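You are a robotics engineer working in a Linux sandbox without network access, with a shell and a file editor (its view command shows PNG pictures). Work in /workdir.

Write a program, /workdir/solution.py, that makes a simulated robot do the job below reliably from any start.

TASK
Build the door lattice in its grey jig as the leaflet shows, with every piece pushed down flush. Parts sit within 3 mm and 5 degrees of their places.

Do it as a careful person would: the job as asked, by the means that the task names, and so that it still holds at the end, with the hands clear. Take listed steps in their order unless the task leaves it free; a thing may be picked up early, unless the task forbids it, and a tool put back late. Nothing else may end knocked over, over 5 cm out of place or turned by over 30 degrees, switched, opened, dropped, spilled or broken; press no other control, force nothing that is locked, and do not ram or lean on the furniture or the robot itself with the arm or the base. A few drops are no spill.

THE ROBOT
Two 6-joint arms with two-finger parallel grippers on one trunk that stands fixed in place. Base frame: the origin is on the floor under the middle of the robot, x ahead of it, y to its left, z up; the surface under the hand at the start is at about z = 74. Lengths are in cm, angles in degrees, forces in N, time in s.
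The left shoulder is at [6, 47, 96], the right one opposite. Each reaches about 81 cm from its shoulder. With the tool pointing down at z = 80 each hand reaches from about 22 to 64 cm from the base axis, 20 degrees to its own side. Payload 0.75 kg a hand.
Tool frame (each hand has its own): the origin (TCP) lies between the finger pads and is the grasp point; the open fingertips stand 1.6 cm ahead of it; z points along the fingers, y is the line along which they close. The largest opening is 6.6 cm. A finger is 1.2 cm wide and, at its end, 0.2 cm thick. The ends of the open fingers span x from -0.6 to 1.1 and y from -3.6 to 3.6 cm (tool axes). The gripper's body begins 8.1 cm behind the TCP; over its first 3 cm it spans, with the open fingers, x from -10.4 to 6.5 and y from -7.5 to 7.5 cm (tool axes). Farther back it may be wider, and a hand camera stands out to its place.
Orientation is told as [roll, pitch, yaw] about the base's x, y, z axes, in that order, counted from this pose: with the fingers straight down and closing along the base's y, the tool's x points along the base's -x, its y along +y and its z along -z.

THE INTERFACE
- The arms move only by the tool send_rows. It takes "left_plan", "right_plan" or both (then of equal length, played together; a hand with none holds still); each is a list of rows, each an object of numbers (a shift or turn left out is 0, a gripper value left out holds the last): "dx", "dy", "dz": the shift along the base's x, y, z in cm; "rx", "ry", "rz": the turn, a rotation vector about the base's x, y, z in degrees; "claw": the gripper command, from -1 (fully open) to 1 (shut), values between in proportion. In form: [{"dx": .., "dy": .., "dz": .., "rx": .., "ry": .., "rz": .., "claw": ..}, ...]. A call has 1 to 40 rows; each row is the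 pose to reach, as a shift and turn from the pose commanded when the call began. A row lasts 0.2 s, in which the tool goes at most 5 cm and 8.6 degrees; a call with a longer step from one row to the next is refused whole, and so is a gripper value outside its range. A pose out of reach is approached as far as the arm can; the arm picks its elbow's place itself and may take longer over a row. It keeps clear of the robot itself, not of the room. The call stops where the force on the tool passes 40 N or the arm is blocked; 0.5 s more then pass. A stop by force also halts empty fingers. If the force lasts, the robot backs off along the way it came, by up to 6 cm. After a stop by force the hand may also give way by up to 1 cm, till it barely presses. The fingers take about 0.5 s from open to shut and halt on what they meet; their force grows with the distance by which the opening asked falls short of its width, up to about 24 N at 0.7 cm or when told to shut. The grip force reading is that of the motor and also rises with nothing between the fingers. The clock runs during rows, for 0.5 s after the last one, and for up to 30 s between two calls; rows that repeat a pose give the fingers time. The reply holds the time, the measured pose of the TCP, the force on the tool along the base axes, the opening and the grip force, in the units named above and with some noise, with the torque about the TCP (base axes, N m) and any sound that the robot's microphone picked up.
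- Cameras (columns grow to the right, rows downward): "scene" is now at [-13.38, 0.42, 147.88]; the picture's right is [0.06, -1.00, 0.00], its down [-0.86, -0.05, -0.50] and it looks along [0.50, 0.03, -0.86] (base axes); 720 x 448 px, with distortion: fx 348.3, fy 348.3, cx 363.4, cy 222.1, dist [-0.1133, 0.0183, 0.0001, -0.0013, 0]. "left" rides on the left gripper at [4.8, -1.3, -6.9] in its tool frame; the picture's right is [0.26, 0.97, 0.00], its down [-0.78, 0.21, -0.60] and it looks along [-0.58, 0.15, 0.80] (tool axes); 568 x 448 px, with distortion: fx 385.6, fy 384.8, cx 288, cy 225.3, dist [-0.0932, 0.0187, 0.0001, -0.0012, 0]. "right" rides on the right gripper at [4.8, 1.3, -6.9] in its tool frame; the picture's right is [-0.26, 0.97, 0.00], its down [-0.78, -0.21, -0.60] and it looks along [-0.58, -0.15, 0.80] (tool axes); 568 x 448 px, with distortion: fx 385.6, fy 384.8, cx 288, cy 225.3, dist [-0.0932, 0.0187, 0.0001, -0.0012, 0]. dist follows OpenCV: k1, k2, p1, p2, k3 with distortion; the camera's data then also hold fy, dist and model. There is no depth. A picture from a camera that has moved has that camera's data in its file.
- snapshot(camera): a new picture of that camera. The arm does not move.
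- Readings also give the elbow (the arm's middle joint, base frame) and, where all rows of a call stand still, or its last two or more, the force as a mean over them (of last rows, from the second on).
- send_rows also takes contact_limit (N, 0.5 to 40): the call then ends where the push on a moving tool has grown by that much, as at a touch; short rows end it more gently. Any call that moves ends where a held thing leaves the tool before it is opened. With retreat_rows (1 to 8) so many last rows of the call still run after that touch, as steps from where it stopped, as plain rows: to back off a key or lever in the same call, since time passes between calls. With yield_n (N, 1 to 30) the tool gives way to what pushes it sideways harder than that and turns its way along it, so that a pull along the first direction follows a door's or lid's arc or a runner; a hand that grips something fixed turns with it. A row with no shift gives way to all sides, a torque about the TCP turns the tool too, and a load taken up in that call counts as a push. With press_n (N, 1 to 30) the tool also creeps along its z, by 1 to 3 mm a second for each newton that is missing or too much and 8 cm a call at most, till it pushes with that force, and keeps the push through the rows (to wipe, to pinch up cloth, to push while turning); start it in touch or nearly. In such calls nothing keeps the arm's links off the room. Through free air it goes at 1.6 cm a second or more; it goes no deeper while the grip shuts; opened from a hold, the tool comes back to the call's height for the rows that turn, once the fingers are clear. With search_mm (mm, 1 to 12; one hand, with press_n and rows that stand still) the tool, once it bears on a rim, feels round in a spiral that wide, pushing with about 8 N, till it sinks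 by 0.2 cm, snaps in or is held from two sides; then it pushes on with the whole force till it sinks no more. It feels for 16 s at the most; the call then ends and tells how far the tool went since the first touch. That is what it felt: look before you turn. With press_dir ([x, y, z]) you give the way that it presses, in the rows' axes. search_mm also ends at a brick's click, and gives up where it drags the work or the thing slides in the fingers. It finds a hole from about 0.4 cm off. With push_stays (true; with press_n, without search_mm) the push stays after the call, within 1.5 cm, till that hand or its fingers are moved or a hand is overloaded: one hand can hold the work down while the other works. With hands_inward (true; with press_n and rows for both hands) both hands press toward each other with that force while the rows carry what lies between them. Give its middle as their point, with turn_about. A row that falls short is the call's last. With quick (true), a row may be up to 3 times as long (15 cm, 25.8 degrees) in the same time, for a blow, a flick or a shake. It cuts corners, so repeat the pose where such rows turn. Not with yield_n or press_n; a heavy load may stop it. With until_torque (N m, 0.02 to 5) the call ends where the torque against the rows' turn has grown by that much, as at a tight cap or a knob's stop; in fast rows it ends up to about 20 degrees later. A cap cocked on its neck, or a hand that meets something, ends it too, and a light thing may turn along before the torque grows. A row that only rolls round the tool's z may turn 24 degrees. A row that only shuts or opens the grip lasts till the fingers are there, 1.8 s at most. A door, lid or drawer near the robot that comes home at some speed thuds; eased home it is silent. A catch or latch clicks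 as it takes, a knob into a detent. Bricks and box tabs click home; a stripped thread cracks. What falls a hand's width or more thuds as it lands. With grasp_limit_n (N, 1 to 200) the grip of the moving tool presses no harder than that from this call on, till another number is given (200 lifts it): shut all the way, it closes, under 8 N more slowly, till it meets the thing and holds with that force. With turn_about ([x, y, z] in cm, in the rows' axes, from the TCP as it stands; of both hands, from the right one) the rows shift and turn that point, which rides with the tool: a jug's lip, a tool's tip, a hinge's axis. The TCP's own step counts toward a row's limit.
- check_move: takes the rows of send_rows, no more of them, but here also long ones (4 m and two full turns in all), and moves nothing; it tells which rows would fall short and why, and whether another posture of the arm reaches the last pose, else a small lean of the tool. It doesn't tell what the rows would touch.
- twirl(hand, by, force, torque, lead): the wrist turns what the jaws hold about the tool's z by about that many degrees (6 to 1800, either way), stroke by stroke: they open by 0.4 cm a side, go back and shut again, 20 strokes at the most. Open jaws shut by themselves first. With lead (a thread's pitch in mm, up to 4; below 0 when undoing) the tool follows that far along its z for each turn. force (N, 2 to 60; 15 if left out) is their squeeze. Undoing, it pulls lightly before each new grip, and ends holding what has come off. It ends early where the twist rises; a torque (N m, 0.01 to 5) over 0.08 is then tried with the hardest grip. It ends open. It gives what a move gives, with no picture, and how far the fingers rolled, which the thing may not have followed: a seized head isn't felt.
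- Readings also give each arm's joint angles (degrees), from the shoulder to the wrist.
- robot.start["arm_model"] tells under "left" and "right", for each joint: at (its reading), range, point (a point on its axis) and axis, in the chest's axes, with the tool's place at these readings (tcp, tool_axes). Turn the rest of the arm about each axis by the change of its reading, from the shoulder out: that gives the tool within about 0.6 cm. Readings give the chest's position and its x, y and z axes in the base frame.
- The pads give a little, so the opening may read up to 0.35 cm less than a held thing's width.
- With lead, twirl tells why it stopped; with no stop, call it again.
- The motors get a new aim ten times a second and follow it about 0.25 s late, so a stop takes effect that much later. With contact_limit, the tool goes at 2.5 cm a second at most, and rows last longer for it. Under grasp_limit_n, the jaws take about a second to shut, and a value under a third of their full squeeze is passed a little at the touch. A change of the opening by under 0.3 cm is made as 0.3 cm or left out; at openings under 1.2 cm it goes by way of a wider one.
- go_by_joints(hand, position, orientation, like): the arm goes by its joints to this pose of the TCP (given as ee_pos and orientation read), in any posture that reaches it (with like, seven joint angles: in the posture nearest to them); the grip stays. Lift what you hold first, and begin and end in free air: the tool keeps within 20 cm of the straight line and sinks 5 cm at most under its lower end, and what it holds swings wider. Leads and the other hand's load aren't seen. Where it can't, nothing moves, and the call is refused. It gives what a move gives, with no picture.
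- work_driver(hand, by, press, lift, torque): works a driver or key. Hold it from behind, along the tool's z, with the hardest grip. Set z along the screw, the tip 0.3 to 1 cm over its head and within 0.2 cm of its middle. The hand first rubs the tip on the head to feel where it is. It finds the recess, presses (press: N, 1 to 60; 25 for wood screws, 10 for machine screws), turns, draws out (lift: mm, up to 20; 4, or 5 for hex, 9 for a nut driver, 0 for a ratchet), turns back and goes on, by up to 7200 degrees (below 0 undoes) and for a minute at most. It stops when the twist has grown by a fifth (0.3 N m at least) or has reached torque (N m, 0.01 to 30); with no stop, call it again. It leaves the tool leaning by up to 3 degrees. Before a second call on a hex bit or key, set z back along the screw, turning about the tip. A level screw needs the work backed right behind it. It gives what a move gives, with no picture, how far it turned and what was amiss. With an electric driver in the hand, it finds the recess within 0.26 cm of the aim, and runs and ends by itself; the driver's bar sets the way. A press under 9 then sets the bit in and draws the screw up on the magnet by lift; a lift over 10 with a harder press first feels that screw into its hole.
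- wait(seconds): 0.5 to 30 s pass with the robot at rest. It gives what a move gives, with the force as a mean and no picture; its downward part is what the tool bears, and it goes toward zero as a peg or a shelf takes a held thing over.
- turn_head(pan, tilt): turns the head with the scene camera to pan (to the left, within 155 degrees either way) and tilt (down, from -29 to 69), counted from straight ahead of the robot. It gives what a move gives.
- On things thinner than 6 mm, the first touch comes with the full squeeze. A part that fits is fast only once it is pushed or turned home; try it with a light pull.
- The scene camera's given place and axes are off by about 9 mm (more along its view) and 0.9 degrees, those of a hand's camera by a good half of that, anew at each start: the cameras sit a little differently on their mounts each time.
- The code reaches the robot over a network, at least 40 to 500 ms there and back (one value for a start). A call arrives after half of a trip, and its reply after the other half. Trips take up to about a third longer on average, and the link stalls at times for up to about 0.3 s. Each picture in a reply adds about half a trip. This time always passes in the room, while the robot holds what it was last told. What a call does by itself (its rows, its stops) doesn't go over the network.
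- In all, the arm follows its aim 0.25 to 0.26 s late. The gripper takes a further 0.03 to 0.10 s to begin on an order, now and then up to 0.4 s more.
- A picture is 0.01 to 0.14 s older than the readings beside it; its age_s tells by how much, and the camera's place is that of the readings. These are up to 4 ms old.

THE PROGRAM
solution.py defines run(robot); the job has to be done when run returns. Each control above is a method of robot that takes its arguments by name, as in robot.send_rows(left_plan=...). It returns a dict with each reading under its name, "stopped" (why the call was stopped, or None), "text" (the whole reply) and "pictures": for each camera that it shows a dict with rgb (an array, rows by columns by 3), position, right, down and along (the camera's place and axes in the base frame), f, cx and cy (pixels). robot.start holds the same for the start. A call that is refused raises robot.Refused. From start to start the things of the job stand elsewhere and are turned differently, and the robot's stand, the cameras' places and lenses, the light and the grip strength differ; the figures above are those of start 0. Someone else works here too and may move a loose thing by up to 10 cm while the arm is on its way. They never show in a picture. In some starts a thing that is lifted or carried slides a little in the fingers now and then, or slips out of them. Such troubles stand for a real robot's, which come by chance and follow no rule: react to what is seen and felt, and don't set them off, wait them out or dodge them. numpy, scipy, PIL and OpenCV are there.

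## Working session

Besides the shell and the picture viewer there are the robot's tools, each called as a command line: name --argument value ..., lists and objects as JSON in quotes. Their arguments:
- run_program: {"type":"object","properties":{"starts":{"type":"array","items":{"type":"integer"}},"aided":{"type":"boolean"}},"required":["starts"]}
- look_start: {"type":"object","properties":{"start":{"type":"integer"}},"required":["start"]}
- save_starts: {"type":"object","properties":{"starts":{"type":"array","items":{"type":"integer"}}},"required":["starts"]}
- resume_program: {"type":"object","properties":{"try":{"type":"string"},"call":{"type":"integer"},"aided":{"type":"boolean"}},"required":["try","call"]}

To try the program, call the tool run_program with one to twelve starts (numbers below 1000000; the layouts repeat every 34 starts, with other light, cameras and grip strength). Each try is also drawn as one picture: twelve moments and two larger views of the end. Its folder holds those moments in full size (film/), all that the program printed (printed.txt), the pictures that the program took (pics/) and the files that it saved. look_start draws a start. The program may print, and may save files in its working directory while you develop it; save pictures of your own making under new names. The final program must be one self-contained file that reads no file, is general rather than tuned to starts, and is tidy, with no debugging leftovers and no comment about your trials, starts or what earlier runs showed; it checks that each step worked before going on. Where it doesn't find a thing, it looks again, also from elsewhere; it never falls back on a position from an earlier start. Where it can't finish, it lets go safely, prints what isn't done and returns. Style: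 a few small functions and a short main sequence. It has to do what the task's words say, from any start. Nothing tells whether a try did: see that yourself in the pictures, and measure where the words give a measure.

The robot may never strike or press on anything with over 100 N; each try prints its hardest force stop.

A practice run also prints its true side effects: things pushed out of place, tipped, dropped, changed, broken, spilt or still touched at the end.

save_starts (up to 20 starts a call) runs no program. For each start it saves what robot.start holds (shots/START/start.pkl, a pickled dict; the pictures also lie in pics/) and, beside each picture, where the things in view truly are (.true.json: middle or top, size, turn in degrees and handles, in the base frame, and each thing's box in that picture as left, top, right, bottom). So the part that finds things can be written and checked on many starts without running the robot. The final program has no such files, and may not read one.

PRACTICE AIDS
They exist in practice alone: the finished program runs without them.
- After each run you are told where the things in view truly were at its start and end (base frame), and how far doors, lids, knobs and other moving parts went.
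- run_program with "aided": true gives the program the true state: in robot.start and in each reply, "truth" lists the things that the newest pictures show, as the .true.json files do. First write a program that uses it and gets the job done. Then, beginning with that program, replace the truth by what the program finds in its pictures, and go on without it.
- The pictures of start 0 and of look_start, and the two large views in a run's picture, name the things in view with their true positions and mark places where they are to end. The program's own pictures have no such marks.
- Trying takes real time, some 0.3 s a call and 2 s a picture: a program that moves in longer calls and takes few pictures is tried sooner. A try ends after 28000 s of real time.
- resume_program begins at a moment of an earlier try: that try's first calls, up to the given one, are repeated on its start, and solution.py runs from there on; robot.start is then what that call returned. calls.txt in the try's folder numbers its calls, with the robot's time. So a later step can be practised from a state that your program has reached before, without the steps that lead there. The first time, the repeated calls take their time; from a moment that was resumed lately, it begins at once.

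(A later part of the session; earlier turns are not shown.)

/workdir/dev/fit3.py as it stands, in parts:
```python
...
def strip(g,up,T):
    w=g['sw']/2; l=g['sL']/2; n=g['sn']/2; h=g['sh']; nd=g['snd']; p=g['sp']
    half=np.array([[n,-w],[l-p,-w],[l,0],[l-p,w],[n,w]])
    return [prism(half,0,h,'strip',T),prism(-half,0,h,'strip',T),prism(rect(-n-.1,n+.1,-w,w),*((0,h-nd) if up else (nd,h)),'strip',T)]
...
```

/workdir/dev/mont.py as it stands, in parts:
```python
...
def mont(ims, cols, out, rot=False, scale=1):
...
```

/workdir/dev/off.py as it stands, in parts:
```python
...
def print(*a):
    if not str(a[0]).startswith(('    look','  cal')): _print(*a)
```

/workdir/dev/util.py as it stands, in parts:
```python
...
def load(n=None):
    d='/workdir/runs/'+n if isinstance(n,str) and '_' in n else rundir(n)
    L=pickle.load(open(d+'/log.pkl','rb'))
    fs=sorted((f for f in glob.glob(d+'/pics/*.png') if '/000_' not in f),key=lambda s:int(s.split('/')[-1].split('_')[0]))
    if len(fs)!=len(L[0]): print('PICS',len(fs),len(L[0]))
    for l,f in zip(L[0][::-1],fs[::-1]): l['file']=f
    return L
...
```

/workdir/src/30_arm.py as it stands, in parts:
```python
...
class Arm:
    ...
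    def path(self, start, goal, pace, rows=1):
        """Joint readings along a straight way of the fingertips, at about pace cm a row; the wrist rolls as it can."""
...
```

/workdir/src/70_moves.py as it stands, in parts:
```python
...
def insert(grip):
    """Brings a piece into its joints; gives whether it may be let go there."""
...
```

```bash
cd /workdir && cat dev/hook.py dev/util.py dev/off.py dev/t4.py dev/t7.py dev/seq.py dev/s2.py; python3 dev/k7.py 30
```

```text
import pickle, time, base64, zlib
LOG, MOV, KEEP, SEEN, POINTS = [], [], {}, [], {}
say, DBG = print, []
def print(*a): DBG.append(' '.join(map(str, a)))
class Spy:
    n = 0
    def __init__(s, robot): s.robot, s.start, s.Refused = robot, robot.start, robot.Refused
    def __getattr__(s, name):
        def call(**kw):
            r = getattr(s.robot, name)(**kw); Spy.n += 1
            if name == 'snapshot': pic = r['pictures'][kw['camera']]; LOG.append(dict(cam=kw['camera'], pic={k: v for k, v in pic.items() if k != 'rgb'}, n=Spy.n, key=pic['rgb'][::40, ::40].tobytes()))
            else: MOV.append(dict(name=name, n=Spy.n, r={k: v for k, v in r.items() if k.endswith(('pos', 'force', 'width', 'clock'))}))
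            if r.get('stopped'): print('   STOP', Spy.n, r['stopped'])
            t = r.get('text', '')
            for line in t.split('\n'):
                if line.strip() and not line.strip().startswith(('left_', 'right_', 'left joints', 'right joints', 'stopped in', 'stops so far', 'clock', 'chest', 'head')) and name != 'snapshot': print('   SAYS', Spy.n, line[:200])
            return r
        return call
np.set_printoptions(precision=2, suppress=True, linewidth=220)
def flat(things): return [(vars(s), at) for s, at in things]
def keep(name, views, things):
    print('      #', len(SEEN), 'call', Spy.n)
    SEEN.append(dict(name=name, n=Spy.n, things=flat(things), views=[dict(i=[k for k, l in enumerate(LOG) if l['key'] == v.rgb[::40, ::40].tobytes()][-1], at=v.at, shades=flat(v.shades)) for v in views]))
def checkpoint(name, bench, grip=None):
    while name in POINTS: name += '+'
    POINTS[name] = pickle.dumps(dict(n=Spy.n, grip=grip and dict(piece=bench.pieces.index(grip.piece), arm=bench.arms.index(grip.arm), hold=vars(grip.hold), goal=grip.goal, held=grip.held), arms=[{k: v for k, v in vars(a).items() if k != 'robot'} for a in bench.arms],
                                     pieces=[dict(at=p.at, lost=p.lost) for p in bench.pieces]))
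    print('POINT', name, Spy.n)
def restore(robot):
    if STATE is None: return None
    S = pickle.loads(zlib.decompress(base64.b64decode(min(STATE, key=lambda s: norm(np.r_[robot.start['left_ee_pos'], robot.start['right_ee_pos']] - s[0]))[1]))); Spy.n = S['n']
    b = Bench.__new__(Bench); b.robot = robot; b.arms = []; b.pieces = []
    for d in S['arms']:
        a = Arm.__new__(Arm); a.strain = np.zeros(6); a.stopped = False; a.posture = list(robot.start[d['side'] + '_joint angles']); vars(a).update(d); a.robot = robot; b.arms.append(a)
    b.pieces = kit()
    for p, d in zip(b.pieces, S['pieces']): p.at = d['at']; p.lost = d.get('lost', False)
    if S.get('grip'):
        d = S['grip']; h = Hold.__new__(Hold); vars(h).update(d['hold'])
        b.grip = Grip(b, b.pieces[d['piece']], Leg(0, b.arms[d['arm']], h, np.eye(4), d['goal'])); b.grip.held = d['held']
    return b
job = run
def run(robot):
    try: main(Spy(robot))
    except Exception:
        import traceback; print('CRASH', traceback.format_exc()); say(DBG[-1][-900:])
    finally: open('dbg.txt', 'w').write('\n'.join(DBG)); pickle.dump((LOG, MOV, KEEP, robot.start, SEEN, POINTS), open('log.pkl', 'wb'))
import glob,pickle,sys,time
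for f in sorted(glob.glob('/workdir/src/[1-8]*.py')): exec(compile(open(f).read(),f,'exec'))
sys.path.insert(0,'/workdir/dev')
from mont import mont, plot
np.set_printoptions(precision=2,suppress=True,linewidth=220)
def rundir(n=None):
    return sorted(glob.glob('/workdir/runs/*_*'),key=lambda s:int(s.split('/')[-1].split('_')[0]))[-1] if n in (None,'-') else glob.glob(f'/workdir/runs/{int(n):03d}_*')[0]
def overlay(view,things,wanted=None,scale=2,flip=True,reach=2,text='',dots=True):
    o=Outline(view,things,wanted,4).match(reach); im=cv2.resize(view.rgb[:,:,::-1],None,fx=scale,fy=scale,interpolation=cv2.INTER_CUBIC)
    for p,h,w in zip(o.uv if dots else [],o.hits(),o.weight):
        cv2.circle(im,tuple(np.round(((p+.5)*scale-.5)*8).astype(int)),8,(255,0,0) if w==0 else (0,200,0) if h else (0,0,255),-1,cv2.LINE_AA,3)
    im=np.ascontiguousarray(im[::-1,::-1]) if flip else im
    cv2.putText(im,text,(5,25),0,0.7,(0,255,255),2); return im
def unflat(L):
    out=[]
    for d,at in L:
        s=Shape.__new__(Shape); vars(s).update(d); out.append((s,at))
    return out
def load(n=None):
    d='/workdir/runs/'+n if isinstance(n,str) and '_' in n else rundir(n)
    L=pickle.load(open(d+'/log.pkl','rb'))
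    fs=sorted((f for f in glob.glob(d+'/pics/*.png') if '/000_' not in f),key=lambda s:int(s.split('/')[-1].split('_')[0]))
    if len(fs)!=len(L[0]): print('PICS',len(fs),len(L[0]))
    for l,f in zip(L[0][::-1],fs[::-1]): l['file']=f
    return L
def picture(l):
    return l['pic'] if 'rgb' in l['pic'] else dict(l['pic'],rgb=cv2.imread(l['file'])[:,:,::-1].copy())
def seen_views(LOG,S):
    vs=[]
    for w in S['views']:
        v=View(picture(LOG[w['i']])); v.at=w['at']; v.shades=unflat(w['shades']); vs.append(v)
    return vs,unflat(S['things'])
def keep(*a): pass
# offline perception for runs without a log
exec(open('/workdir/dev/util.py').read())
import json,os
_print=print
class Off:
    def __init__(s,run):
        d='/workdir/runs/'+run; n=run.split('start')[1]
        s.fs=sorted((f for f in glob.glob(d+'/pics/*.png') if '/000_' not in f),key=lambda s:int(s.split('/')[-1].split('_')[0]))
        s.b=b=Bench.__new__(Bench); b.pieces=kit(); b.arms=[]; cache=f'/workdir/tmp/cal{n}.pkl'
        if os.path.exists(cache):
            for dd in pickle.load(open(cache,'rb')): a=Arm.__new__(Arm); vars(a).update(dd); b.arms.append(a)
        else:
            logs=glob.glob(f'/workdir/runs/*_start{n}/log.pkl')
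            st=pickle.load(open(logs[0],'rb'))[3] if logs else pickle.load(open(f'/workdir/shots/{n}/start.pkl','rb'))
            R=type('R',(),{'start':st}); b.arms=[Arm(R,'left'),Arm(R,'right')]
            jig=find_jig(View(s.pic(0)),b.things()); k=1
            for a in b.arms:
                a.jig=jig; a.move=a.grip=lambda *x,**y:None; a.opening=6.6; it=iter(range(k,99)); a.snapshot=lambda:s.view(next(it)); calibrate(a,b.things()); k=next(it)
                del a.move,a.grip,a.snapshot,a.robot
            pickle.dump([vars(a) for a in b.arms],open(cache,'wb'))
    def pic(s,k): return dict(json.load(open(s.fs[k][:-3]+'json')),rgb=cv2.imread(s.fs[k])[:,:,::-1].copy())
    def arm(s,k): return s.b.arms['right' in s.fs[k]]
    def view(s,k,opening=6.6):
        v=View(s.pic(k)); a=s.arm(k); a.q=joint_angles(pose(*-a.shoulder)@v.read@inv(a.given_camera)); a.opening=opening
        v.at=a.tool()@a.camera; v.shades=fingers(a.tool(),opening); return v
    def looks(s,piece,*ks,opening=(6.6,6.6)):
        for k,o in zip(ks,opening): s.view(k,o)
        out=[]
        for k,o in zip(ks,opening):
            a=s.arm(k); a.rest=lambda:None; a.snapshot=lambda:s.view(k,o); out.append(s.b.look(a,piece))
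        return out
    def done(s,n):
        for p in s.b.pieces[:n]: p.at=p.place.copy()
        return s.b.pieces[n]
def show(items,half=None,scale=2,cols=2,out='/workdir/tmp/s.png'):
    ims=[]
    for v,th,text in items:
        im=overlay(v,th,[len(th)-1],scale,False)
        if half:
            u=(v.pixels(carry(inv(v.at),th[-1][1][:3,3]))*scale).astype(int); hx,hy=half[0]*scale,half[1]*scale
            im=cv2.copyMakeBorder(im,hy,hy,hx,hx,0); u=np.clip(u,0,np.array(im.shape[1::-1])-[2*hx+1,2*hy+1]); im=im[u[1]:u[1]+2*hy,u[0]:u[0]+2*hx]
        im=np.ascontiguousarray(im[::-1,::-1]); cv2.putText(im,text,(5,22),0,0.7,(0,255,255),2); ims.append(im)
    mont(ims,cols,out)
def print(*a):
    if not str(a[0]).startswith(('    look','  cal')): _print(*a)
exec(open('/workdir/dev/util.py').read())
src=open('/workdir/src/20_vision.py').read()
def variant(far,k):
    s=src.replace("for step in (-2, -0.05, 0.05, 2)]",f"for step in (-2, -0.05, 0.05, 2, -{far}, {far})]").replace("reshape(4,","reshape(6,")
    s=s.replace("(met < len(things)).all(0) &",f"(met[:4] < len(things)).all(0) & (norm(colour[4:] - colour[1:3], axis=2) < {k} * norm(colour[2] - colour[1], axis=1)).all(0) &")
    g=dict(globals()); exec(s,g); return g
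V=[globals(),variant(4,2),variant(5,2)]
import re,collections
out=collections.defaultdict(list)
for run in sys.argv[1:]:
    L=load(run); T=[l for l in open(f'/workdir/runs/{run}/dbg.txt') if l.startswith(('    measure','    sight','    thread'))]
    assert len(T)==len(L[4])
    for k,S in enumerate(L[4]):
        s5=S['name']=='strip 5' and len(S['views'])==1
        if not s5 and k%3: continue
        vs,th=seen_views(L[0],S); sh,at=th[-1]
        r=[g['fit_shape'](vs,th[:-1],sh,at,(.2,.2,.05,1,1,1),(2,2)) for g in V]
        if s5: print(run,k,[round(x[1],2) for x in r],'flipped',[round(g['fit_shape'](vs,th[:-1],sh,at@pose(rx=180),(.2,.2,.05,1,1,1),(2,2))[1],2) for g in V], round(at[2,2]))
        else: out[T[k].split()[0],S['name'].split()[0],len(vs)].append([x[1] for x in r]+[norm((x[0]-r[0][0])[:3,3]) for x in r[1:]])
for k,v in out.items(): v=np.array(v); print(k,len(v),'mean',v.mean(0),'min',v.min(0)[:3],'maxshift',v.max(0)[3:])
exec(open('/workdir/dev/off.py').read())
o=Off('044_start73'); b=o.b; p=o.done(2); p.at=p.place.copy(); I=[]
vs=o.looks(p,43,44); b.views=lambda *a:vs; 
global keep
def keep(n,views,th): I.extend((v,th,n) for v in views)
b.inspect(p); print(p.lost)
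vs=o.looks(p,45,46); b.find(p)
vs=o.looks(p,49); p.lost=False
at=p.at
for r in (0,180): b.measure(p,vs,[at@pose(rx=r)],p.spread(.3,.2,.02),1)
show(I[:2]+I[-4:],(200,110),3)
# seq.py run first last step cols scale [side] : a run's pictures in sequence
import sys,glob,cv2,numpy as np
sys.path.insert(0,'/workdir/dev')
from mont import mont
r,a,b,st,cols,sc=sys.argv[1],*map(int,sys.argv[2:6]),float(sys.argv[6])
fs=sorted((f for f in glob.glob(f'/workdir/runs/{r}/pics/*.png') if '/000_' not in f),key=lambda s:int(s.split('/')[-1].split('_')[0]))
snaps=[l.split()[:2] for l in open(f'/workdir/runs/{r}/calls.txt') if 'snapshot' in l]
ims=[]
for k in [k for k in range(a,min(b,len(fs))) if len(sys.argv)<8 or sys.argv[7] in fs[k]][::st]:
    im=cv2.resize(cv2.imread(fs[k])[::-1,::-1],None,fx=sc,fy=sc,interpolation=cv2.INTER_AREA).copy()
    cv2.putText(im,f"{k}{fs[k].split('_')[-1][0]} c{snaps[k][0]}",(3,15),0,0.5,(0,255,255),2); ims.append(im)
print(len(fs),len(snaps)); mont(ims,cols,'/workdir/tmp/s.png')
# s2.py half scale cols run:k:view[:raw] ... : crops around the measured piece, with its outline
exec(open('/workdir/dev/util.py').read())
ims=[];C={}; half,scale=int(sys.argv[1]),int(sys.argv[2])
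for a in sys.argv[4:]:
    run,k,i,*raw=a.split(':')
    if run not in C: C[run]=load(run)
    vs,th=seen_views(C[run][0],C[run][4][int(k)]); v=vs[int(i)]
    im=overlay(v,th,[len(th)-1],scale,False,dots=not raw)
    u=(v.pixels(carry(inv(v.at),th[-1][1][:3,3]))*scale).astype(int); h=half*scale
    im=cv2.copyMakeBorder(im,h,h,h,h,0); u=np.clip(u,0,np.array(im.shape[1::-1])-2*h-1)
    im=np.ascontiguousarray(im[u[1]:u[1]+2*h,u[0]:u[0]+2*h][::-1,::-1]); cv2.putText(im,a[4:],(5,20),0,0.6,(0,255,255),2); ims.append(im)
mont(ims,int(sys.argv[3]),'/workdir/tmp/s.png')
033_0 | g14:1.23 0.58 | g4:0.84 | g4:0.60 | g4:0.74 | g2:0.55 | g4:0.56 | g4:0.54 | g4:0.55 | g9:0.60 0.75 | g4:0.55 | g4:0.58 | g4:0.53 | g4:0.53 | g9:0.51
034_0 | g15:1.29 1.22 1.67 | g10:1.16 1.05 1.21 1.36 0.51 0.32 0.19 0.12
035_1 | g15:1.29 0.94 0.85 0.81 0.78 0.70 0.71 0.70 0.70 0.70 0.70 0.70 0.70 0.70 0.70 0.69 | g8:0.95 | g4:0.93 | g12:1.07 1.05 | g6:1.11 0.83 0.75 0.63 0.6
036_7 | g14:1.06 0.78 0.97 0.74 0.68 0.40 0.27 0.07
037_10 -0.06/+1 +0.01/-1 +0.01/+0 -0.06/+2 | g16:0.96 0.81 1.15 | g6:0.79 0.46 0.63 0.45 0.27 0.17 0.12 0.09
037_11 -0.01/+1 -0.00/+0 +0.02/+1 +0.04/+2 | g18:1.13 0.72 1.02 0.72 0.14
037_12 +0.05/+1 -0.04/-4 -0.02/-4 -0.05/+2 | g7:0.88 0.38 0.53 0.39 0.05
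037_13 -0.04/+1 +0.02/-1 +0.05/+0 -0.05/+2 | g19:0.92 0.77 0.94 0.74 0.26 0.13
037_14 +0.04/-1 -0.00/-1 +0.05/+0 -0.03/+2 | g12:0.91 0.50 0.67 0.40 0.03
037_15 +0.01/+1 +0.02/-0 -0.00/-1 -0.05/+2 | g18:1.10 0.56 0.41 0.64 0.06
037_8 +0.03/+1 +0.01/+0 -0.04/+1 -0.03/+2 | g18:1.21 0.68 0.88 0.77 0.11
037_9 +0.04/-1 -0.06/-2 -0.02/-1 -0.02/+2 | g18:1.17 0.68 0.94 0.73 0.13
041_36 +0.05/+1 +0.04/+0 +0.03/-0 +0.02/+2 | g19:1.05 0.76 0.74 0.84 0.13
041_38 +0.04/+1 -0.02/-1 +0.02/-1 -0.02/+2 | g18:1.22 0.74 0.76 0.75 0.41 0.25 0.17 0.13 0.09
041_40 +0.03/+1 +0.05/-1 +0.02/-0 -0.04/+2 | g19:1.28 0.72 1.02 0.72 0.14
041_41 +0.04/+1 -0.05/-0 +0.03/-0 -0.05/+2 | g19:1.19 0.87 1.17 0.81 0.52 0.16 0.01
041_50 +0.04/+1 +0.02/-0 -0.06/+0 -0.04/+2 | g20:1.21 0.88 1.12 0.81 0.75 0.74 0.68 0.47 0.42 0.55 0.41 0.09
041_51 +0.05/+1 +0.04/-1 -0.01/+0 -0.01/+2 | g19:1.12 0.73 0.74 0.78 0.18 0.14 0.09
041_52 +0.04/+1 +0.03/-1 +0.05/+0 -0.04/+1 | g19:1.28 1.12 | g18:1.10 1.01 1.31 | g19:0.95 0.09
041_53 +0.04/-1 +0.03/+0 +0.02/+1 -0.06/+2 | g4:0.86 0.66 0.67 0.64 0.42 0.38 0.38 0.38 0.37 0.45 0.36 0.15 0.08
```

```bash
cd /workdir && python3 - <<'E'
import re
L=open('runs/041_start50/dbg.txt').read().split('\n')
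on=False
for l in L:
    if l.startswith('POINT bar 3 done'): on=True
    if l.startswith('POINT bar 7 done'): break
    if on and not l.startswith(('    look','      #','      settle')): print(re.sub(' +',' ',l)[:170])
E
cat shots/*/pics/000_scene.true.json 2>/dev/null | head -c 1200; ls shots | head -40
```

```text
POINT bar 3 done 227
bar 4 left (0, 0, 0, 0, 20) [-10.2 0. -0.1] 2.1
 measure bar 4 0.96 [-0. 0.01 -0.01 0.04 0.01 0.01] [-0.5 27.84 -1.01 0.04 0.01 0.01]
 gripped 1.08 [ 0.16 0.04 0.26 0.04 -0.03 0.25]
POINT bar 4 held 239
 sight bar 4 0.75 [ 0.05 -0.05 -0.13 -0.05 0.01 -0.06] [-10.4 0.14 3.05 -0.19 0.56 -89.79]
 go up=0.46 aside=[ 0. 0.4 -0.4 0.35 -0.35 0. ] swing=[0. 0. 0. 0.2 0.2 0. ] -> [ 0.23 0.11 0.75 0.1 -0.16 0.12] 0.75
 go along=[-0.4 -0.1] -> [-0.09 0.09 0.79 -0.18 0.13 0.22] 0.79
 go up=0.46 aside=[ 0. 0.4 -0.4 0.35 -0.35 0. ] swing=[0. 0. 0. 0.2 0.2 0. ] -> [-0.04 0.1 0.78 0.02 -0.07 0.01] 0.78
 measure bar 4 0.91 [ -0.32 -0.07 0.45 -3.42 3.46 -179.57] [-10.13 -0.32 0.35 -3.44 0.02 -89.61]
bar 4 right (0, 0, 0, 0, 10) [-10.2 0. -0.1] 1.3
 measure bar 4 0.88 [-0. 0.01 -0.01 -0.01 -0.02 -0.01] [-10.12 -0.31 0.34 -3.47 0.01 -89.63]
 gripped 1.1 [ 0.08 -0.05 0.09 0.14 0.01 -0.02]
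POINT bar 4 held+ 275
 sight bar 4 0.74 [ 0.02 0.04 -0.07 0.56 0.39 0.23] [-10.25 -0.15 3.03 -0.63 0.1 89.63]
 go up=0.6 aside=[ 0. 0.4 -0.4 0.35 -0.35 0. ] swing=[0. 0. 0. 0.2 0.2 0. ] -> [-0.18 0.06 0.54 -0.23 -0.11 -0.1 ] 0.54
 go along=[0.4 0.1] -> [ 0.15 -0.02 0.48 -0.16 0.01 0.05] 0.48
 go up=0.6 aside=[ 0. 0.4 -0.4 0.35 -0.35 0. ] swing=[0. 0. 0. 0.2 0.2 0. ] -> [ 0.25 0.02 0.6 -0.07 -0.09 -0.03] 0.6
 measure bar 4 0.97 [-0.04 0.09 -0.01 1.71 -0.06 0.07] [-10.29 -0.04 -0.11 1.39 1.29 90.06]
POINT bar 4 done 297
bar 5 left (0, 0, 0, 180, 20) [ 0. 10.2 -0.1] 2.2
 measure bar 5 0.96 [ 0.01 -0.01 -0.01 0.05 0.01 0. ] [-0.49 31.61 -1.01 0.05 0.01 0. ]
 gripped 1.1 [ 0.08 -0.07 0.18 0.28 -0.19 0.14]
POINT bar 5 held 307
 sight bar 5 0.9 [-0.03 -0.04 -0.06 -1.43 0.08 0.42] [ -0.15 10.22 2.97 -1.04 3.11 -179.85]
 go up=1.85 down=3.0 -> [ 0.12 0.02 1.96 -0.15 -0.4 0.08] 1.96
 go up=1.81 down=3.0 -> [ 0.1 -0.09 1.97 -0.34 -0.3 0.16] 1.97
 go along=[ 0.2 -0.2 0. 0. 0. ] aside=[ 0. 0. 0.2 -0.2 0. ] ahead=[ 1. -1. 0. 0. 0.] left=[ 0. 0. 1. -1. 0.] -> [ 0.11 -0.13 1.6 -0.26 -0.29 0.26] 1.6
 go up=1.45 down=3.0 -> [ 0. 0.03 1.47 -0.16 -0.19 0.11] 1.47
 go along=[ 0.2 -0.2 0. 0. 0. ] aside=[ 0. 0. 0.2 -0.2 0. ] ahead=[ 1. -1. 0. 0. 0.] left=[ 0. 0. 1. -1. 0.] -> [ 0.04 0.01 1.44 -0.25 -0.19 0.05] 1.44
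 go up=1.29 down=3.0 -> [ 0.01 -0.01 1.42 -0.26 -0.09 0.16] 1.42
 go along=[ 0.2 -0.2 0. 0. 0. ] aside=[ 0. 0. 0.2 -0.2 0. ] ahead=[ 1. -1. 0. 0. 0.] left=[ 0. 0. 1. -1. 0.] -> [ 0.06 -0.01 1.43 -0.43 -0.19 0.02] 1.43
 go up=1.23 down=2.5 aside=0.3 -> [-0.03 0.07 1.38 -0.44 -0.32 0.39] 1.38
 go up=1.18 down=2.5 aside=-0.3 -> [ 0.04 0. 1.4 0.11 0.03 -0.05] 1.4
 go up=1.2 down=2.5 aside=0.45 -> [-0.05 0.1 1.38 -0.62 -0.43 0.43] 1.38
 go up=1.18 down=2.5 aside=-0.45 -> [ 0.07 -0.02 1.36 0.29 0.03 0.09] 1.36
 go up=1.16 down=2.5 aside=0.6 -> [-0.08 0.12 1.36 -0.8 -0.64 0.56] 1.36
 go up=1.16 down=2.5 aside=-0.6 -> [ 0.08 -0.03 1.39 0.38 0.14 -0.03] 1.39
 go aside=0 -> [-0.02 0.05 1.36 -0.16 0.02 -0.07] 1.36
 go up=1.21 down=3.0 -> [ 0.05 -0.01 1.36 -0.35 -0.19 0.09] 1.36
 go up=1.21 down=3.0 -> [ 0.04 0. 1.37 -0.16 -0.29 0.21] 1.37
 go along=[ 0.2 -0.2 0. 0. 0. ] aside=[ 0. 0. 0.2 -0.2 0. ] ahead=[ 1. -1. 0. 0. 0.] left=[ 0. 0. 1. -1. 0.] -> [ 0.04 0.01 1.3 -0.16 -0.19 0.13] 1.3
 go up=1.15 down=3.0 -> [ 0.07 0.01 1.45 -0.25 -0.4 0.23] 1.45
 go along=[ 0.2 -0.2 0. 0. 0. ] aside=[ 0. 0. 0.2 -0.2 0. ] ahead=[ 1.5 -1.5 0. 0. 0. ] left=[ 0. 0. 1.5 -1.5 0. ] -> [-0.04 0.03 1.3 -0.53 -0.1 0.15] 1.31
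 go up=1.31 ahead=0 left=0 down=0 -> [ 0.02 0.02 1.35 -0.35 -0.2 0.18] 1.35
 measure bar 5 0.89 [ 0.04 0.06 1.21 -0.81 0.34 0.18] [ 0.04 10.26 1.11 -0.81 0.34 0.18]
 push bar 5 left [0. 0. 0.8] [ -5.24 -19.54 -29.69] 26
 press 2 [0.11 0.06 1.29]
 press 9 [0.02 0.04 1.18]
 press 16 [0.01 0.15 1.13]
 press 26 [-0.02 0.25 0.89]
 press 26 [-0.01 0.25 0.89]
 measure bar 5 0.89 [-0. 0.1 0.88 -5.39 1.81 -0.13] [-0. 10.3 0.78 -5.39 1.81 -0.13]
 push bar 5 left [-10.2 0. 0.8] [0. 0. 0.] 28
 press 2 [-0.07 -0.03 1.28]
 press 9 [-0.08 0.02 1.28]
 press 16 [-0.15 0.22 1.09]
 press 28 [-0.26 0.1 0.29]
 press 28 [-0.27 0.09 0.27]
 measure bar 5 0.85 [-0.08 0.02 1.12 -4.11 -4.93 -0.29] [-0.08 10.22 1.02 -4.11 -4.93 -0.29]
 push bar 5 left [10.2 -0. 0.8] [-11.51 -42.97 -28.5 ] 30
 press 2 [-0. 0.03 1.63]
 press 9 [-0.14 0.34 0.73]
 measure bar 5 0.91 [ 0.03 0.06 0.81 -4.75 0.48 0.21] [ 0.03 10.26 0.71 -4.75 0.48 0.21]
 push bar 5 left [0. 0. 0.8] [ -5.24 -19.54 -29.69] 32
 press 2 [-0.03 0.02 0.88]
 press 9 [-0.02 0.02 0.87]
 press 16 [0.01 0.01 0.82]
 press 32 [-0.07 0.05 0.82]
 press 32 [-0.06 0.07 0.79]
 measure bar 5 0.92 [ 0.01 0.05 0.75 -3.87 0.11 0.19] [ 0.01 10.25 0.65 -3.87 0.11 0.19]
 push bar 5 left [-3.3 0. 0.8] [ -2.62 -9.77 -29.92] 32
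 press 2 [0.01 0. 0.81]
 press 9 [-0.16 0.14 0.8 ]
 press 16 [-0.08 0.44 0.71]
 measure bar 5 0.92 [ 0.03 0.02 0.74 -4.07 -0.13 0.14] [ 0.03 10.22 0.64 -4.07 -0.13 0.14]
 push bar 5 left [3.3 0. 0.8] [ -6.54 -24.42 -29.52] 32
 press 2 [ 0.01 -0.08 0.83]
 press 9 [-0.02 -0.06 0.84]
 press 16 [-0.08 0.01 0.83]
 press 32 [-0.08 0.33 0.69]
 press 32 [-0.03 0.34 0.65]
 measure bar 5 0.92 [ 0.02 0.02 0.68 -5.39 0.26 0.24] [ 0.02 10.22 0.58 -5.39 0.26 0.24]
 push bar 5 left [-3.3 0. 0.8] [ -2.62 -9.77 -29.92] 32
 press 2 [-0.02 0.02 0.77]
 press 9 [-0.13 0.07 0.75]
 press 16 [-0.23 0.19 0.7 ]
 press 32 [-0.2 0.22 0.65]
 press 32 [-0.25 0.18 0.33]
 measure bar 5 0.93 [-0.01 0.02 0.47 -4.6 -2.07 -0.13] [-0.01 10.22 0.37 -4.6 -2.07 -0.13]
 push bar 5 left [3.3 0. 0.8] [ -6.54 -24.42 -29.52] 32
 press 2 [ 0.05 -0.03 0.71]
 press 9 [-0.02 0.13 0.66]
 press 16 [-0.01 0.16 0.54]
 press 32 [-0.05 0.19 0.52]
 press 32 [-0.07 0.22 0.47]
 measure bar 5 0.93 [-0.01 0.02 0.42 -4.86 -1.21 -0.08] [-0.01 10.22 0.32 -4.86 -1.21 -0.08]
 push bar 5 left [10.2 0. 0.8] [-11.51 -42.97 -28.5 ] 32
 press 2 [ 0.04 -0.05 0.73]
 press 9 [ 0.05 -0.04 0.7 ]
 press 16 [-0.08 0.11 0.7 ]
 press 32 [-0.05 0.12 0.29]
 press 32 [-0.04 0.12 0.12]
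 measure bar 5 0.9 [-0.01 0.01 0.55 -3.08 1.55 0.06] [-0.01 10.21 0.45 -3.08 1.55 0.06]
 push bar 5 left [-10.2 0. 0.8] [0. 0. 0.] 32
 press 2 [-0.14 0.24 0.61]
 press 9 [-0.24 0.2 0.13]
 press 16 [-0.21 0.2 0.09]
 press 32 [-0.22 0.2 0.09]
 press 32 [-0.19 0.19 0.1 ]
 measure bar 5 0.93 [-0.01 0.01 0.41 -2.16 -1.16 -0.15] [-0.01 10.21 0.31 -2.16 -1.16 -0.15]
 push bar 5 left [0. 0. 0.8] [ -5.24 -19.54 -29.69] 32
 press 2 [0.17 0.03 0.49]
 press 9 [0.13 0.05 0.48]
 press 16 [-0.09 0.19 0.45]
 press 32 [-0.04 0.23 0.16]
 press 32 [-0.05 0.22 0.11]
 measure bar 5 0.99 [-0.01 0.03 0.09 -2.54 -0.1 -0.11] [-0.01 10.23 -0.01 -2.54 -0.1 -0.11]
POINT bar 5 done 529
bar 6 left (0, 6.7, 0.0, 180, 20) [ 0. 3.3 -0.1] 4.0
 measure bar 6 0.93 [-0. 0. -0. 0.05 -0.03 0.05] [-0.5 35.15 -1. 0.05 -0.03 0.05]
 gripped 0.5 [ 0.06 0.04 0.22 -0.01 -0.07 0.02]
POINT bar 6 held 540
 sight bar 6 0.9 [ 0.01 -0.01 -0.04 -0.7 -0.73 0.09] [ 0.01 3.35 3.38 1.07 1.26 -179.59]
 go up=1.76 down=3.0 -> [-0.04 -0.09 1.87 -0.04 -0.17 0.29] 1.89
 go up=1.74 down=3.0 -> [-0.05 -0.13 1.83 -0.23 -0.07 0.26] 1.83
 go along=[ 0.2 -0.2 0. 0. 0. ] aside=[ 0. 0. 0.2 -0.2 0. ] ahead=[ 1. -1. 0. 0. 0.] left=[ 0. 0. 1. -1. 0.] -> [ 0.09 -0.06 1.6 -0.33 -0.28 0.29] 1.64
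 go up=1.49 down=3.0 -> [ 0.1 -0.1 1.35 -0.5 -0.37 0.07] 1.4
 go along=[ 0.2 -0.2 0. 0. 0. ] aside=[ 0. 0. 0.2 -0.2 0. ] ahead=[ 1. -1. 0. 0. 0.] left=[ 0. 0. 1. -1. 0.] -> [ 0.02 -0.04 1.26 -0.22 -0.47 0.15] 1.31
 go up=1.16 down=3.0 -> [-0.01 -0.02 0.88 -0.15 -0.06 0.27] 0.89
 go along=[ 0.2 -0.2 0. 0. 0. ] aside=[ 0. 0. 0.2 -0.2 0. ] ahead=[ 1. -1. 0. 0. 0.] left=[ 0. 0. 1. -1. 0.] -> [ 0.04 -0.01 0.9 -0.24 -0.16 0.2 ] 0.92
 go aside=0 -> [ 0.08 0.01 0.97 -0.04 -0.25 -0.06] 1.0
 go up=0.85 down=3.0 -> [ 0.05 -0.02 0.91 -0.14 -0.26 0.07] 0.94
 go up=0.94 ahead=0 left=0 down=0 -> [-0.04 -0.01 1.45 -0.15 -0.18 0.42] 1.47
 measure bar 6 0.94 [ 0.01 0.02 1.06 0.48 -1.36 0.38] [ 0.01 3.32 0.96 0.48 -1.36 0.38]
 push bar 6 left [4.59 0. 0.8 ] [-17.26 -41.67 -42.72] 26
 press 2 [-0.16 -0.02 0.85]
 press 9 [-0.21 0.12 0.34]
 press 16 [-0.02 0.03 0.3 ]
 press 26 [-0.11 0.08 0.03]
 measure bar 6 1.0 [ 0. 0.01 -0. -0.14 0.03 0.06] [ 0. 3.31 -0.1 -0.14 0.03 0.06]
POINT bar 6 done 580
bar 7 left (0, 0, 0, 180, 10) [-19. 0. -1.3] 6.2
 measure bar 7 0.94 [-0.01 0. -0.01 0.01 -0.01 -0.02] [-0.51 38.42 -1.01 0.01 -0.01 -0.02]
 gripped 0.5 [0.31 0.11 0.4 0.07 0.06 0.29]
POINT bar 7 held 591
 sight bar 7 0.95 [-0.09 -0.01 -0.04 -0.51 -0.42 0.07] [-19.02 -0.2 3.41 -0.75 -0.07 90.07]
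 go up=-0.15 -> [-0.27 -0.16 0.44 -0.19 0.62 0.01] 0.44
bar 7 right (0, 0, 0, 0, 20) [ 0. -3.3 -0.1] 2.2
 measure bar 7 0.99 [-0.22 -0.08 -0.01 0.01 0.01 0.13] [-18.92 -0.22 -1.31 0. 0.01 90.13]
 gripped 0.5 [ 0.05 0.11 0.02 -0.22 0.24 0.16]
POINT bar 7 held+ 612
 sight bar 7 0.71 [ 0.04 0.03 -0.07 0.21 0. 0.08] [-0.18 -3.45 2.73 -0.22 -0.11 0.03]
 go up=1.8 down=3.0 -> [-0.07 -0.02 1.38 -0.21 0.18 -0.14] 1.38
 go up=1.23 down=3.0 -> [-0.08 -0.04 1.13 -0.11 0.19 -0.07] 1.13
 go up=0.98 down=3.0 -> [-0.08 -0.03 0.91 -0.11 0.19 -0.06] 0.91
 go aside=0 -> [-0.06 -0.02 0.7 -0.11 0.09 -0.14] 0.7
 go up=0.7 ahead=0 left=0 down=0 -> [-0.03 0.03 0.54 0.18 0. 0.01] 0.54
 measure bar 7 0.89 [-0.01 -0.02 0.47 -0.64 -0.13 0.13] [-0.01 -3.32 0.37 -0.64 -0.13 0.13]
 push bar 7 right [0. 0. 0.8] [ 5.24 -19.54 29.69] 26
 press 2 [ 0.05 -0.02 0.3 ]
 press 9 [-0.01 -0.04 0.04]
 press 16 [ 0.01 -0.05 0.03]
 measure bar 7 0.99 [-0. -0.02 0.01 0.19 -0.1 0.01] [-0. -3.32 -0.09 0.19 -0.1 0.01]
0
1
10
11
12
13
14
15
16
17
18
19
2
3
4
5
6
7
8
9
```

```bash
cd /workdir && cat > dev/t9.py <<'E'
exec(open('/workdir/dev/util.py').read())
run=sys.argv[1]; L=load(run); T=[l for l in open(f'/workdir/runs/{run}/dbg.txt') if l.startswith(('    measure','    sight','    thread'))]
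for k,(S,t) in enumerate(zip(L[4],T)):
    if S['name'] in sys.argv[2:]: print(k,S['n'],len(S['views']),[L[0][w['i']]['file'].split('/')[-1] for w in S['views']],t.strip()[:30])
E
python3 dev/t9.py 041_start50 'bar 1' 'bar 4' 'bar 5'; ls shots/0 shots/0/pics; head -c 1500 shots/0/pics/*scene.true.json
```

```text
0 47 1 ['057_left.png'] measure bar 1 0.98 [ 0.    0.0
1 61 2 ['073_right.png', '076_left.png'] sight bar 1 0.76 [-0.09 -0.03 
2 69 1 ['086_right.png'] measure bar 1 0.97 [-0.13 -0.0
3 81 2 ['099_left.png', '101_right.png'] sight bar 1 0.89 [-0.13 -0.02 
4 99 2 ['121_left.png', '123_right.png'] sight bar 1 0.87 [-0.09  0.04 
5 110 1 ['136_right.png'] measure bar 1 0.98 [-0.01 -0.1
6 122 2 ['148_left.png', '150_right.png'] sight bar 1 0.87 [-0.15 -0.01 
7 140 2 ['169_left.png', '171_right.png'] measure bar 1 0.95 [ 0.04  0.0
16 231 1 ['271_left.png'] measure bar 4 0.96 [-0.    0.0
17 245 2 ['284_right.png', '286_left.png'] sight bar 4 0.75 [ 0.05 -0.05 
18 262 2 ['302_left.png', '305_right.png'] measure bar 4 0.91 [  -0.32   
19 266 1 ['309_right.png'] measure bar 4 0.88 [-0.    0.0
20 281 2 ['323_left.png', '325_right.png'] sight bar 4 0.74 [ 0.02  0.04 
21 297 2 ['340_left.png', '342_right.png'] measure bar 4 0.97 [-0.04  0.0
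22 301 1 ['346_left.png'] measure bar 5 0.96 [ 0.01 -0.0
23 313 2 ['357_right.png', '359_left.png'] sight bar 5 0.9 [-0.03 -0.04 -
24 345 2 ['391_left.png', '393_right.png'] measure bar 5 0.89 [ 0.04  0.0
25 363 2 ['410_left.png', '412_right.png'] measure bar 5 0.89 [-0.    0.1
26 379 2 ['426_left.png', '428_right.png'] measure bar 5 0.85 [-0.08  0.0
27 393 2 ['441_left.png', '443_right.png'] measure bar 5 0.91 [ 0.03  0.0
28 410 2 ['459_left.png', '461_right.png'] measure bar 5 0.92 [ 0.01  0.0
29 425 2 ['474_left.png', '477_right.png'] measure bar 5 0.92 [ 0.03  0.0
30 443 2 ['493_left.png', '495_right.png'] measure bar 5 0.92 [ 0.02  0.0
31 461 2 ['512_left.png', '514_right.png'] measure bar 5 0.93 [-0.01  0.0
32 476 2 ['528_left.png', '530_right.png'] measure bar 5 0.93 [-0.01  0.0
33 493 2 ['545_left.png', '547_right.png'] measure bar 5 0.9 [-0.01  0.01
34 511 2 ['564_left.png', '566_right.png'] measure bar 5 0.93 [-0.01  0.0
35 529 2 ['583_left.png', '585_right.png'] measure bar 5 0.99 [-0.01  0.0
126 1476 2 ['1548_left.png', '1550_right.png'] measure bar 1 0.99 [ 0.01 -0.0
129 1476 2 ['1548_left.png', '1550_right.png'] measure bar 4 0.97 [-0.    0.0
130 1476 2 ['1548_left.png', '1550_right.png'] measure bar 5 0.99 [-0.01  0. 
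shots/0:
pics
start.pkl

shots/0/pics:
000_left.json
000_left.png
000_right.json
000_right.png
000_scene.json
000_scene.pnghead: cannot open 'shots/0/pics/*scene.true.json' for reading: No such file or directory
```

```bash
cd /workdir && python3 - <<'E'
import cv2,numpy as np,sys
sys.path.insert(0,'dev')
from mont import mont
d='runs/041_start50/pics/'
mont([cv2.imread(d+f)[::-1,::-1].copy() for f in ('057_left.png','086_right.png','099_left.png','101_right.png','357_right.png','359_left.png')],3,'tmp/s.png')
E
```

```text
(no output)
```

View /workdir/tmp/s.png

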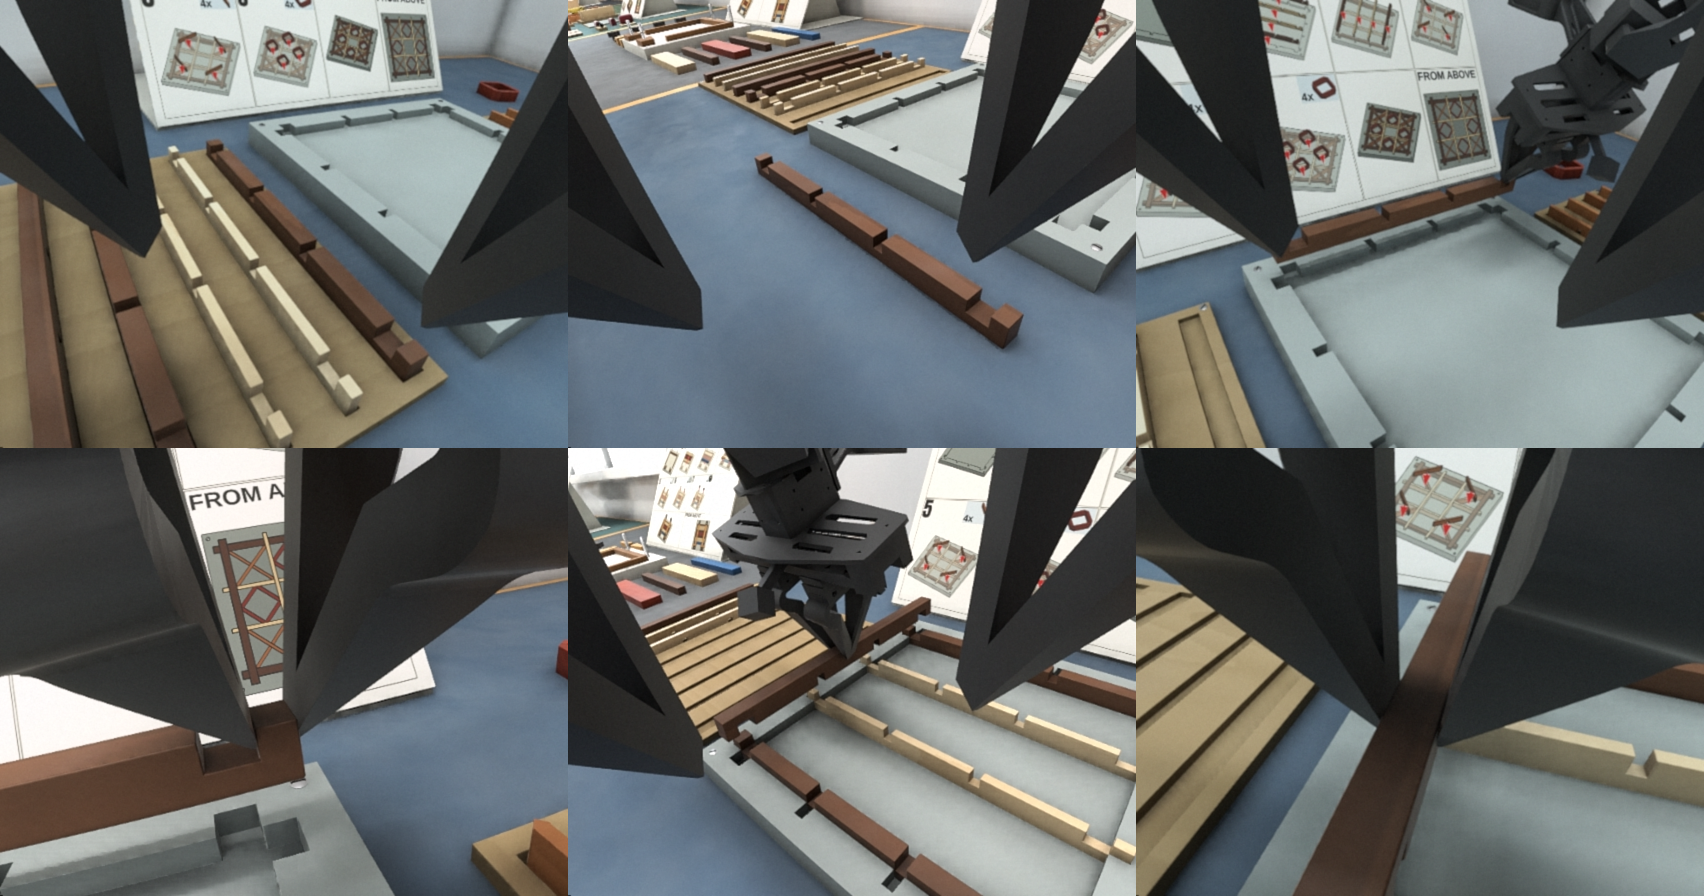

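```bash
cd /workdir && python3 - <<'E'
import cv2,numpy as np,sys
sys.path.insert(0,'dev')
from mont import mont
d='runs/041_start50/pics/'
def crop(f,x,y,w,h,s,g=1.8):
    im=cv2.imread(d+f)[::-1,::-1][y:y+h,x:x+w]
    return cv2.resize(np.clip(im*g,0,255).astype(np.uint8),None,fx=s,fy=s,interpolation=cv2.INTER_CUBIC)
mont([crop('101_right.png',160,240,160,120,5,2.2),crop('086_right.png',300,245,160,120,5),crop('057_left.png',270,328,160,120,5,1.3),crop('357_right.png',120,230,160,120,5,1.5)],2,'tmp/s.png')
E
```

```text
(no output)
```

View /workdir/tmp/s.png

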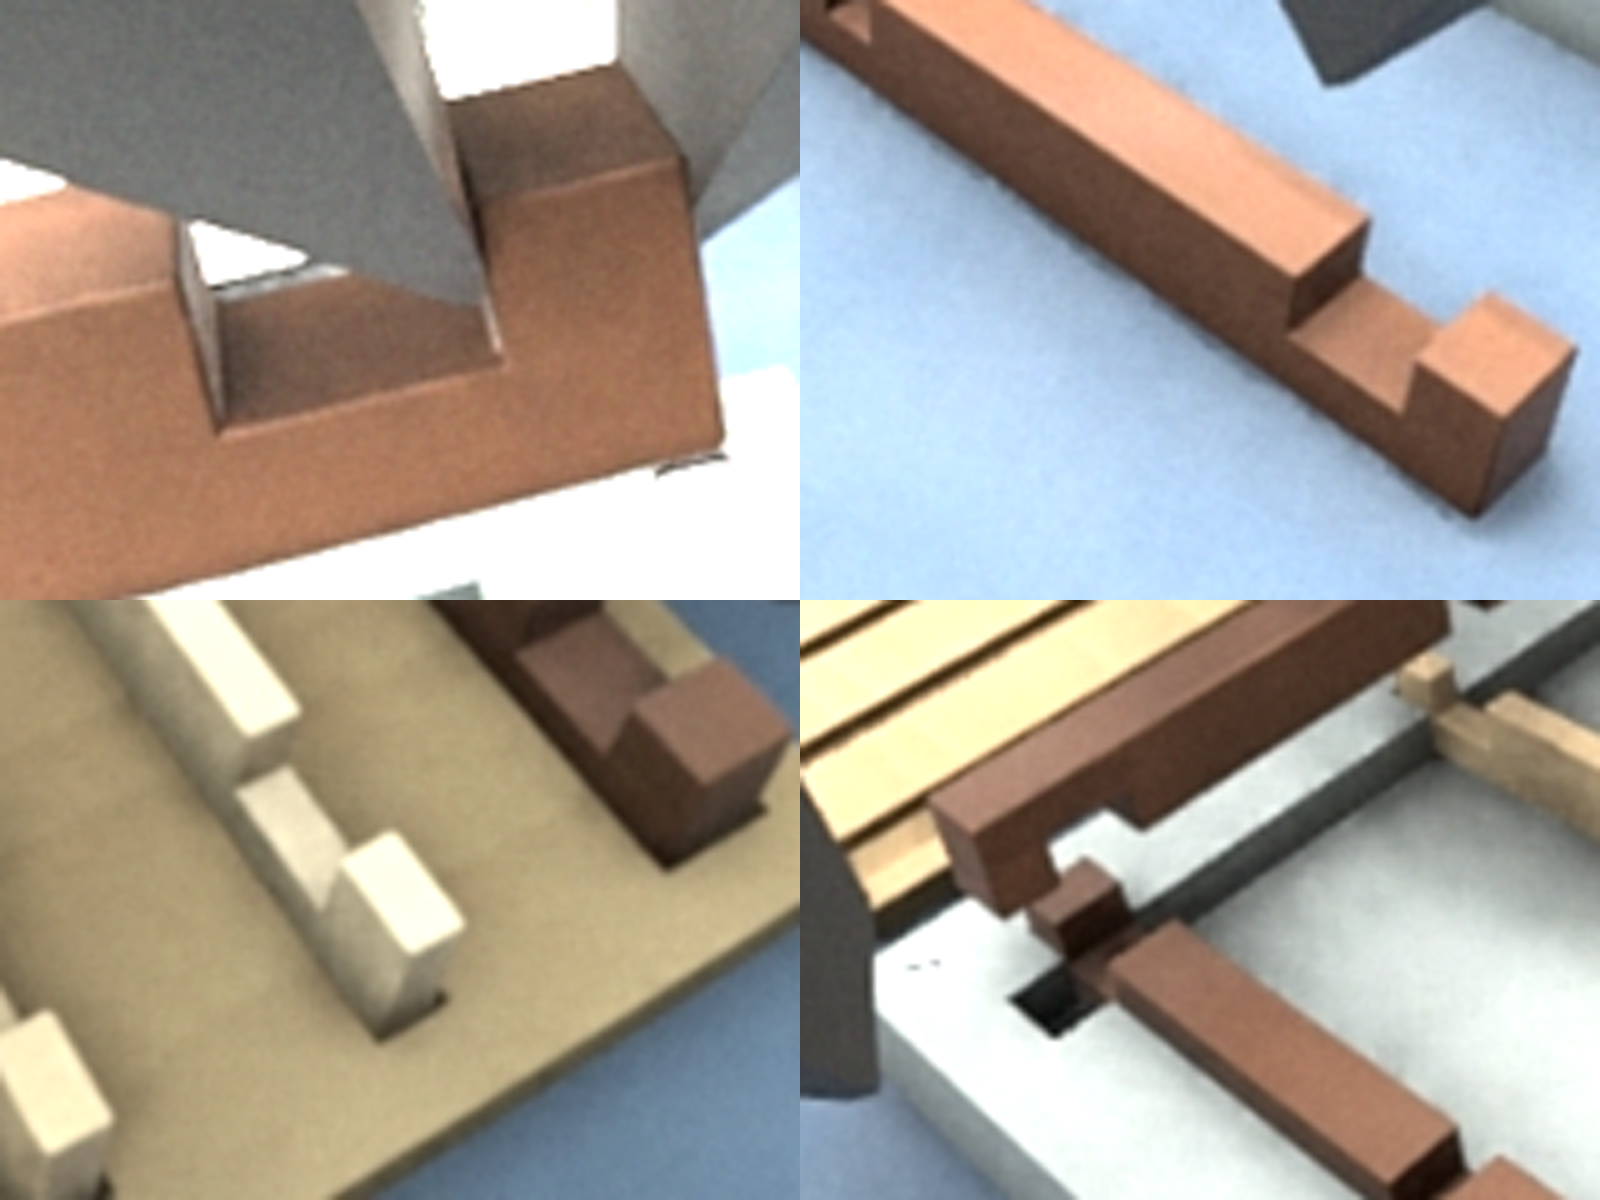

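```bash
cd /workdir && cat runs/044_start83/printed.txt | head -30; ls runs/044_start83/pics/*.png | wc -l; python3 dev/seq.py 044_start83 0 400 10 8 0.36
```

```text
bar 8: the left arm was stopped
bar 8: bar 8 is not in the fingers
strip 8: strip 8 is not in the fingers
strip 8: strip 8 is nowhere to be seen
strip 8: strip 8 is nowhere to be seen
strip 8: strip 8 is nowhere to be seen
strip 8: strip 8 is nowhere to be seen
strip 8: strip 8 is not in the fingers
strip 8: strip 8 is nowhere to be seen
strip 8: strip 8 is nowhere to be seen
Stopped: strip 8 does not go in.
Not flush in the jig: strip 8, ring 1, ring 2, ring 3, ring 4.
536
533 533
```

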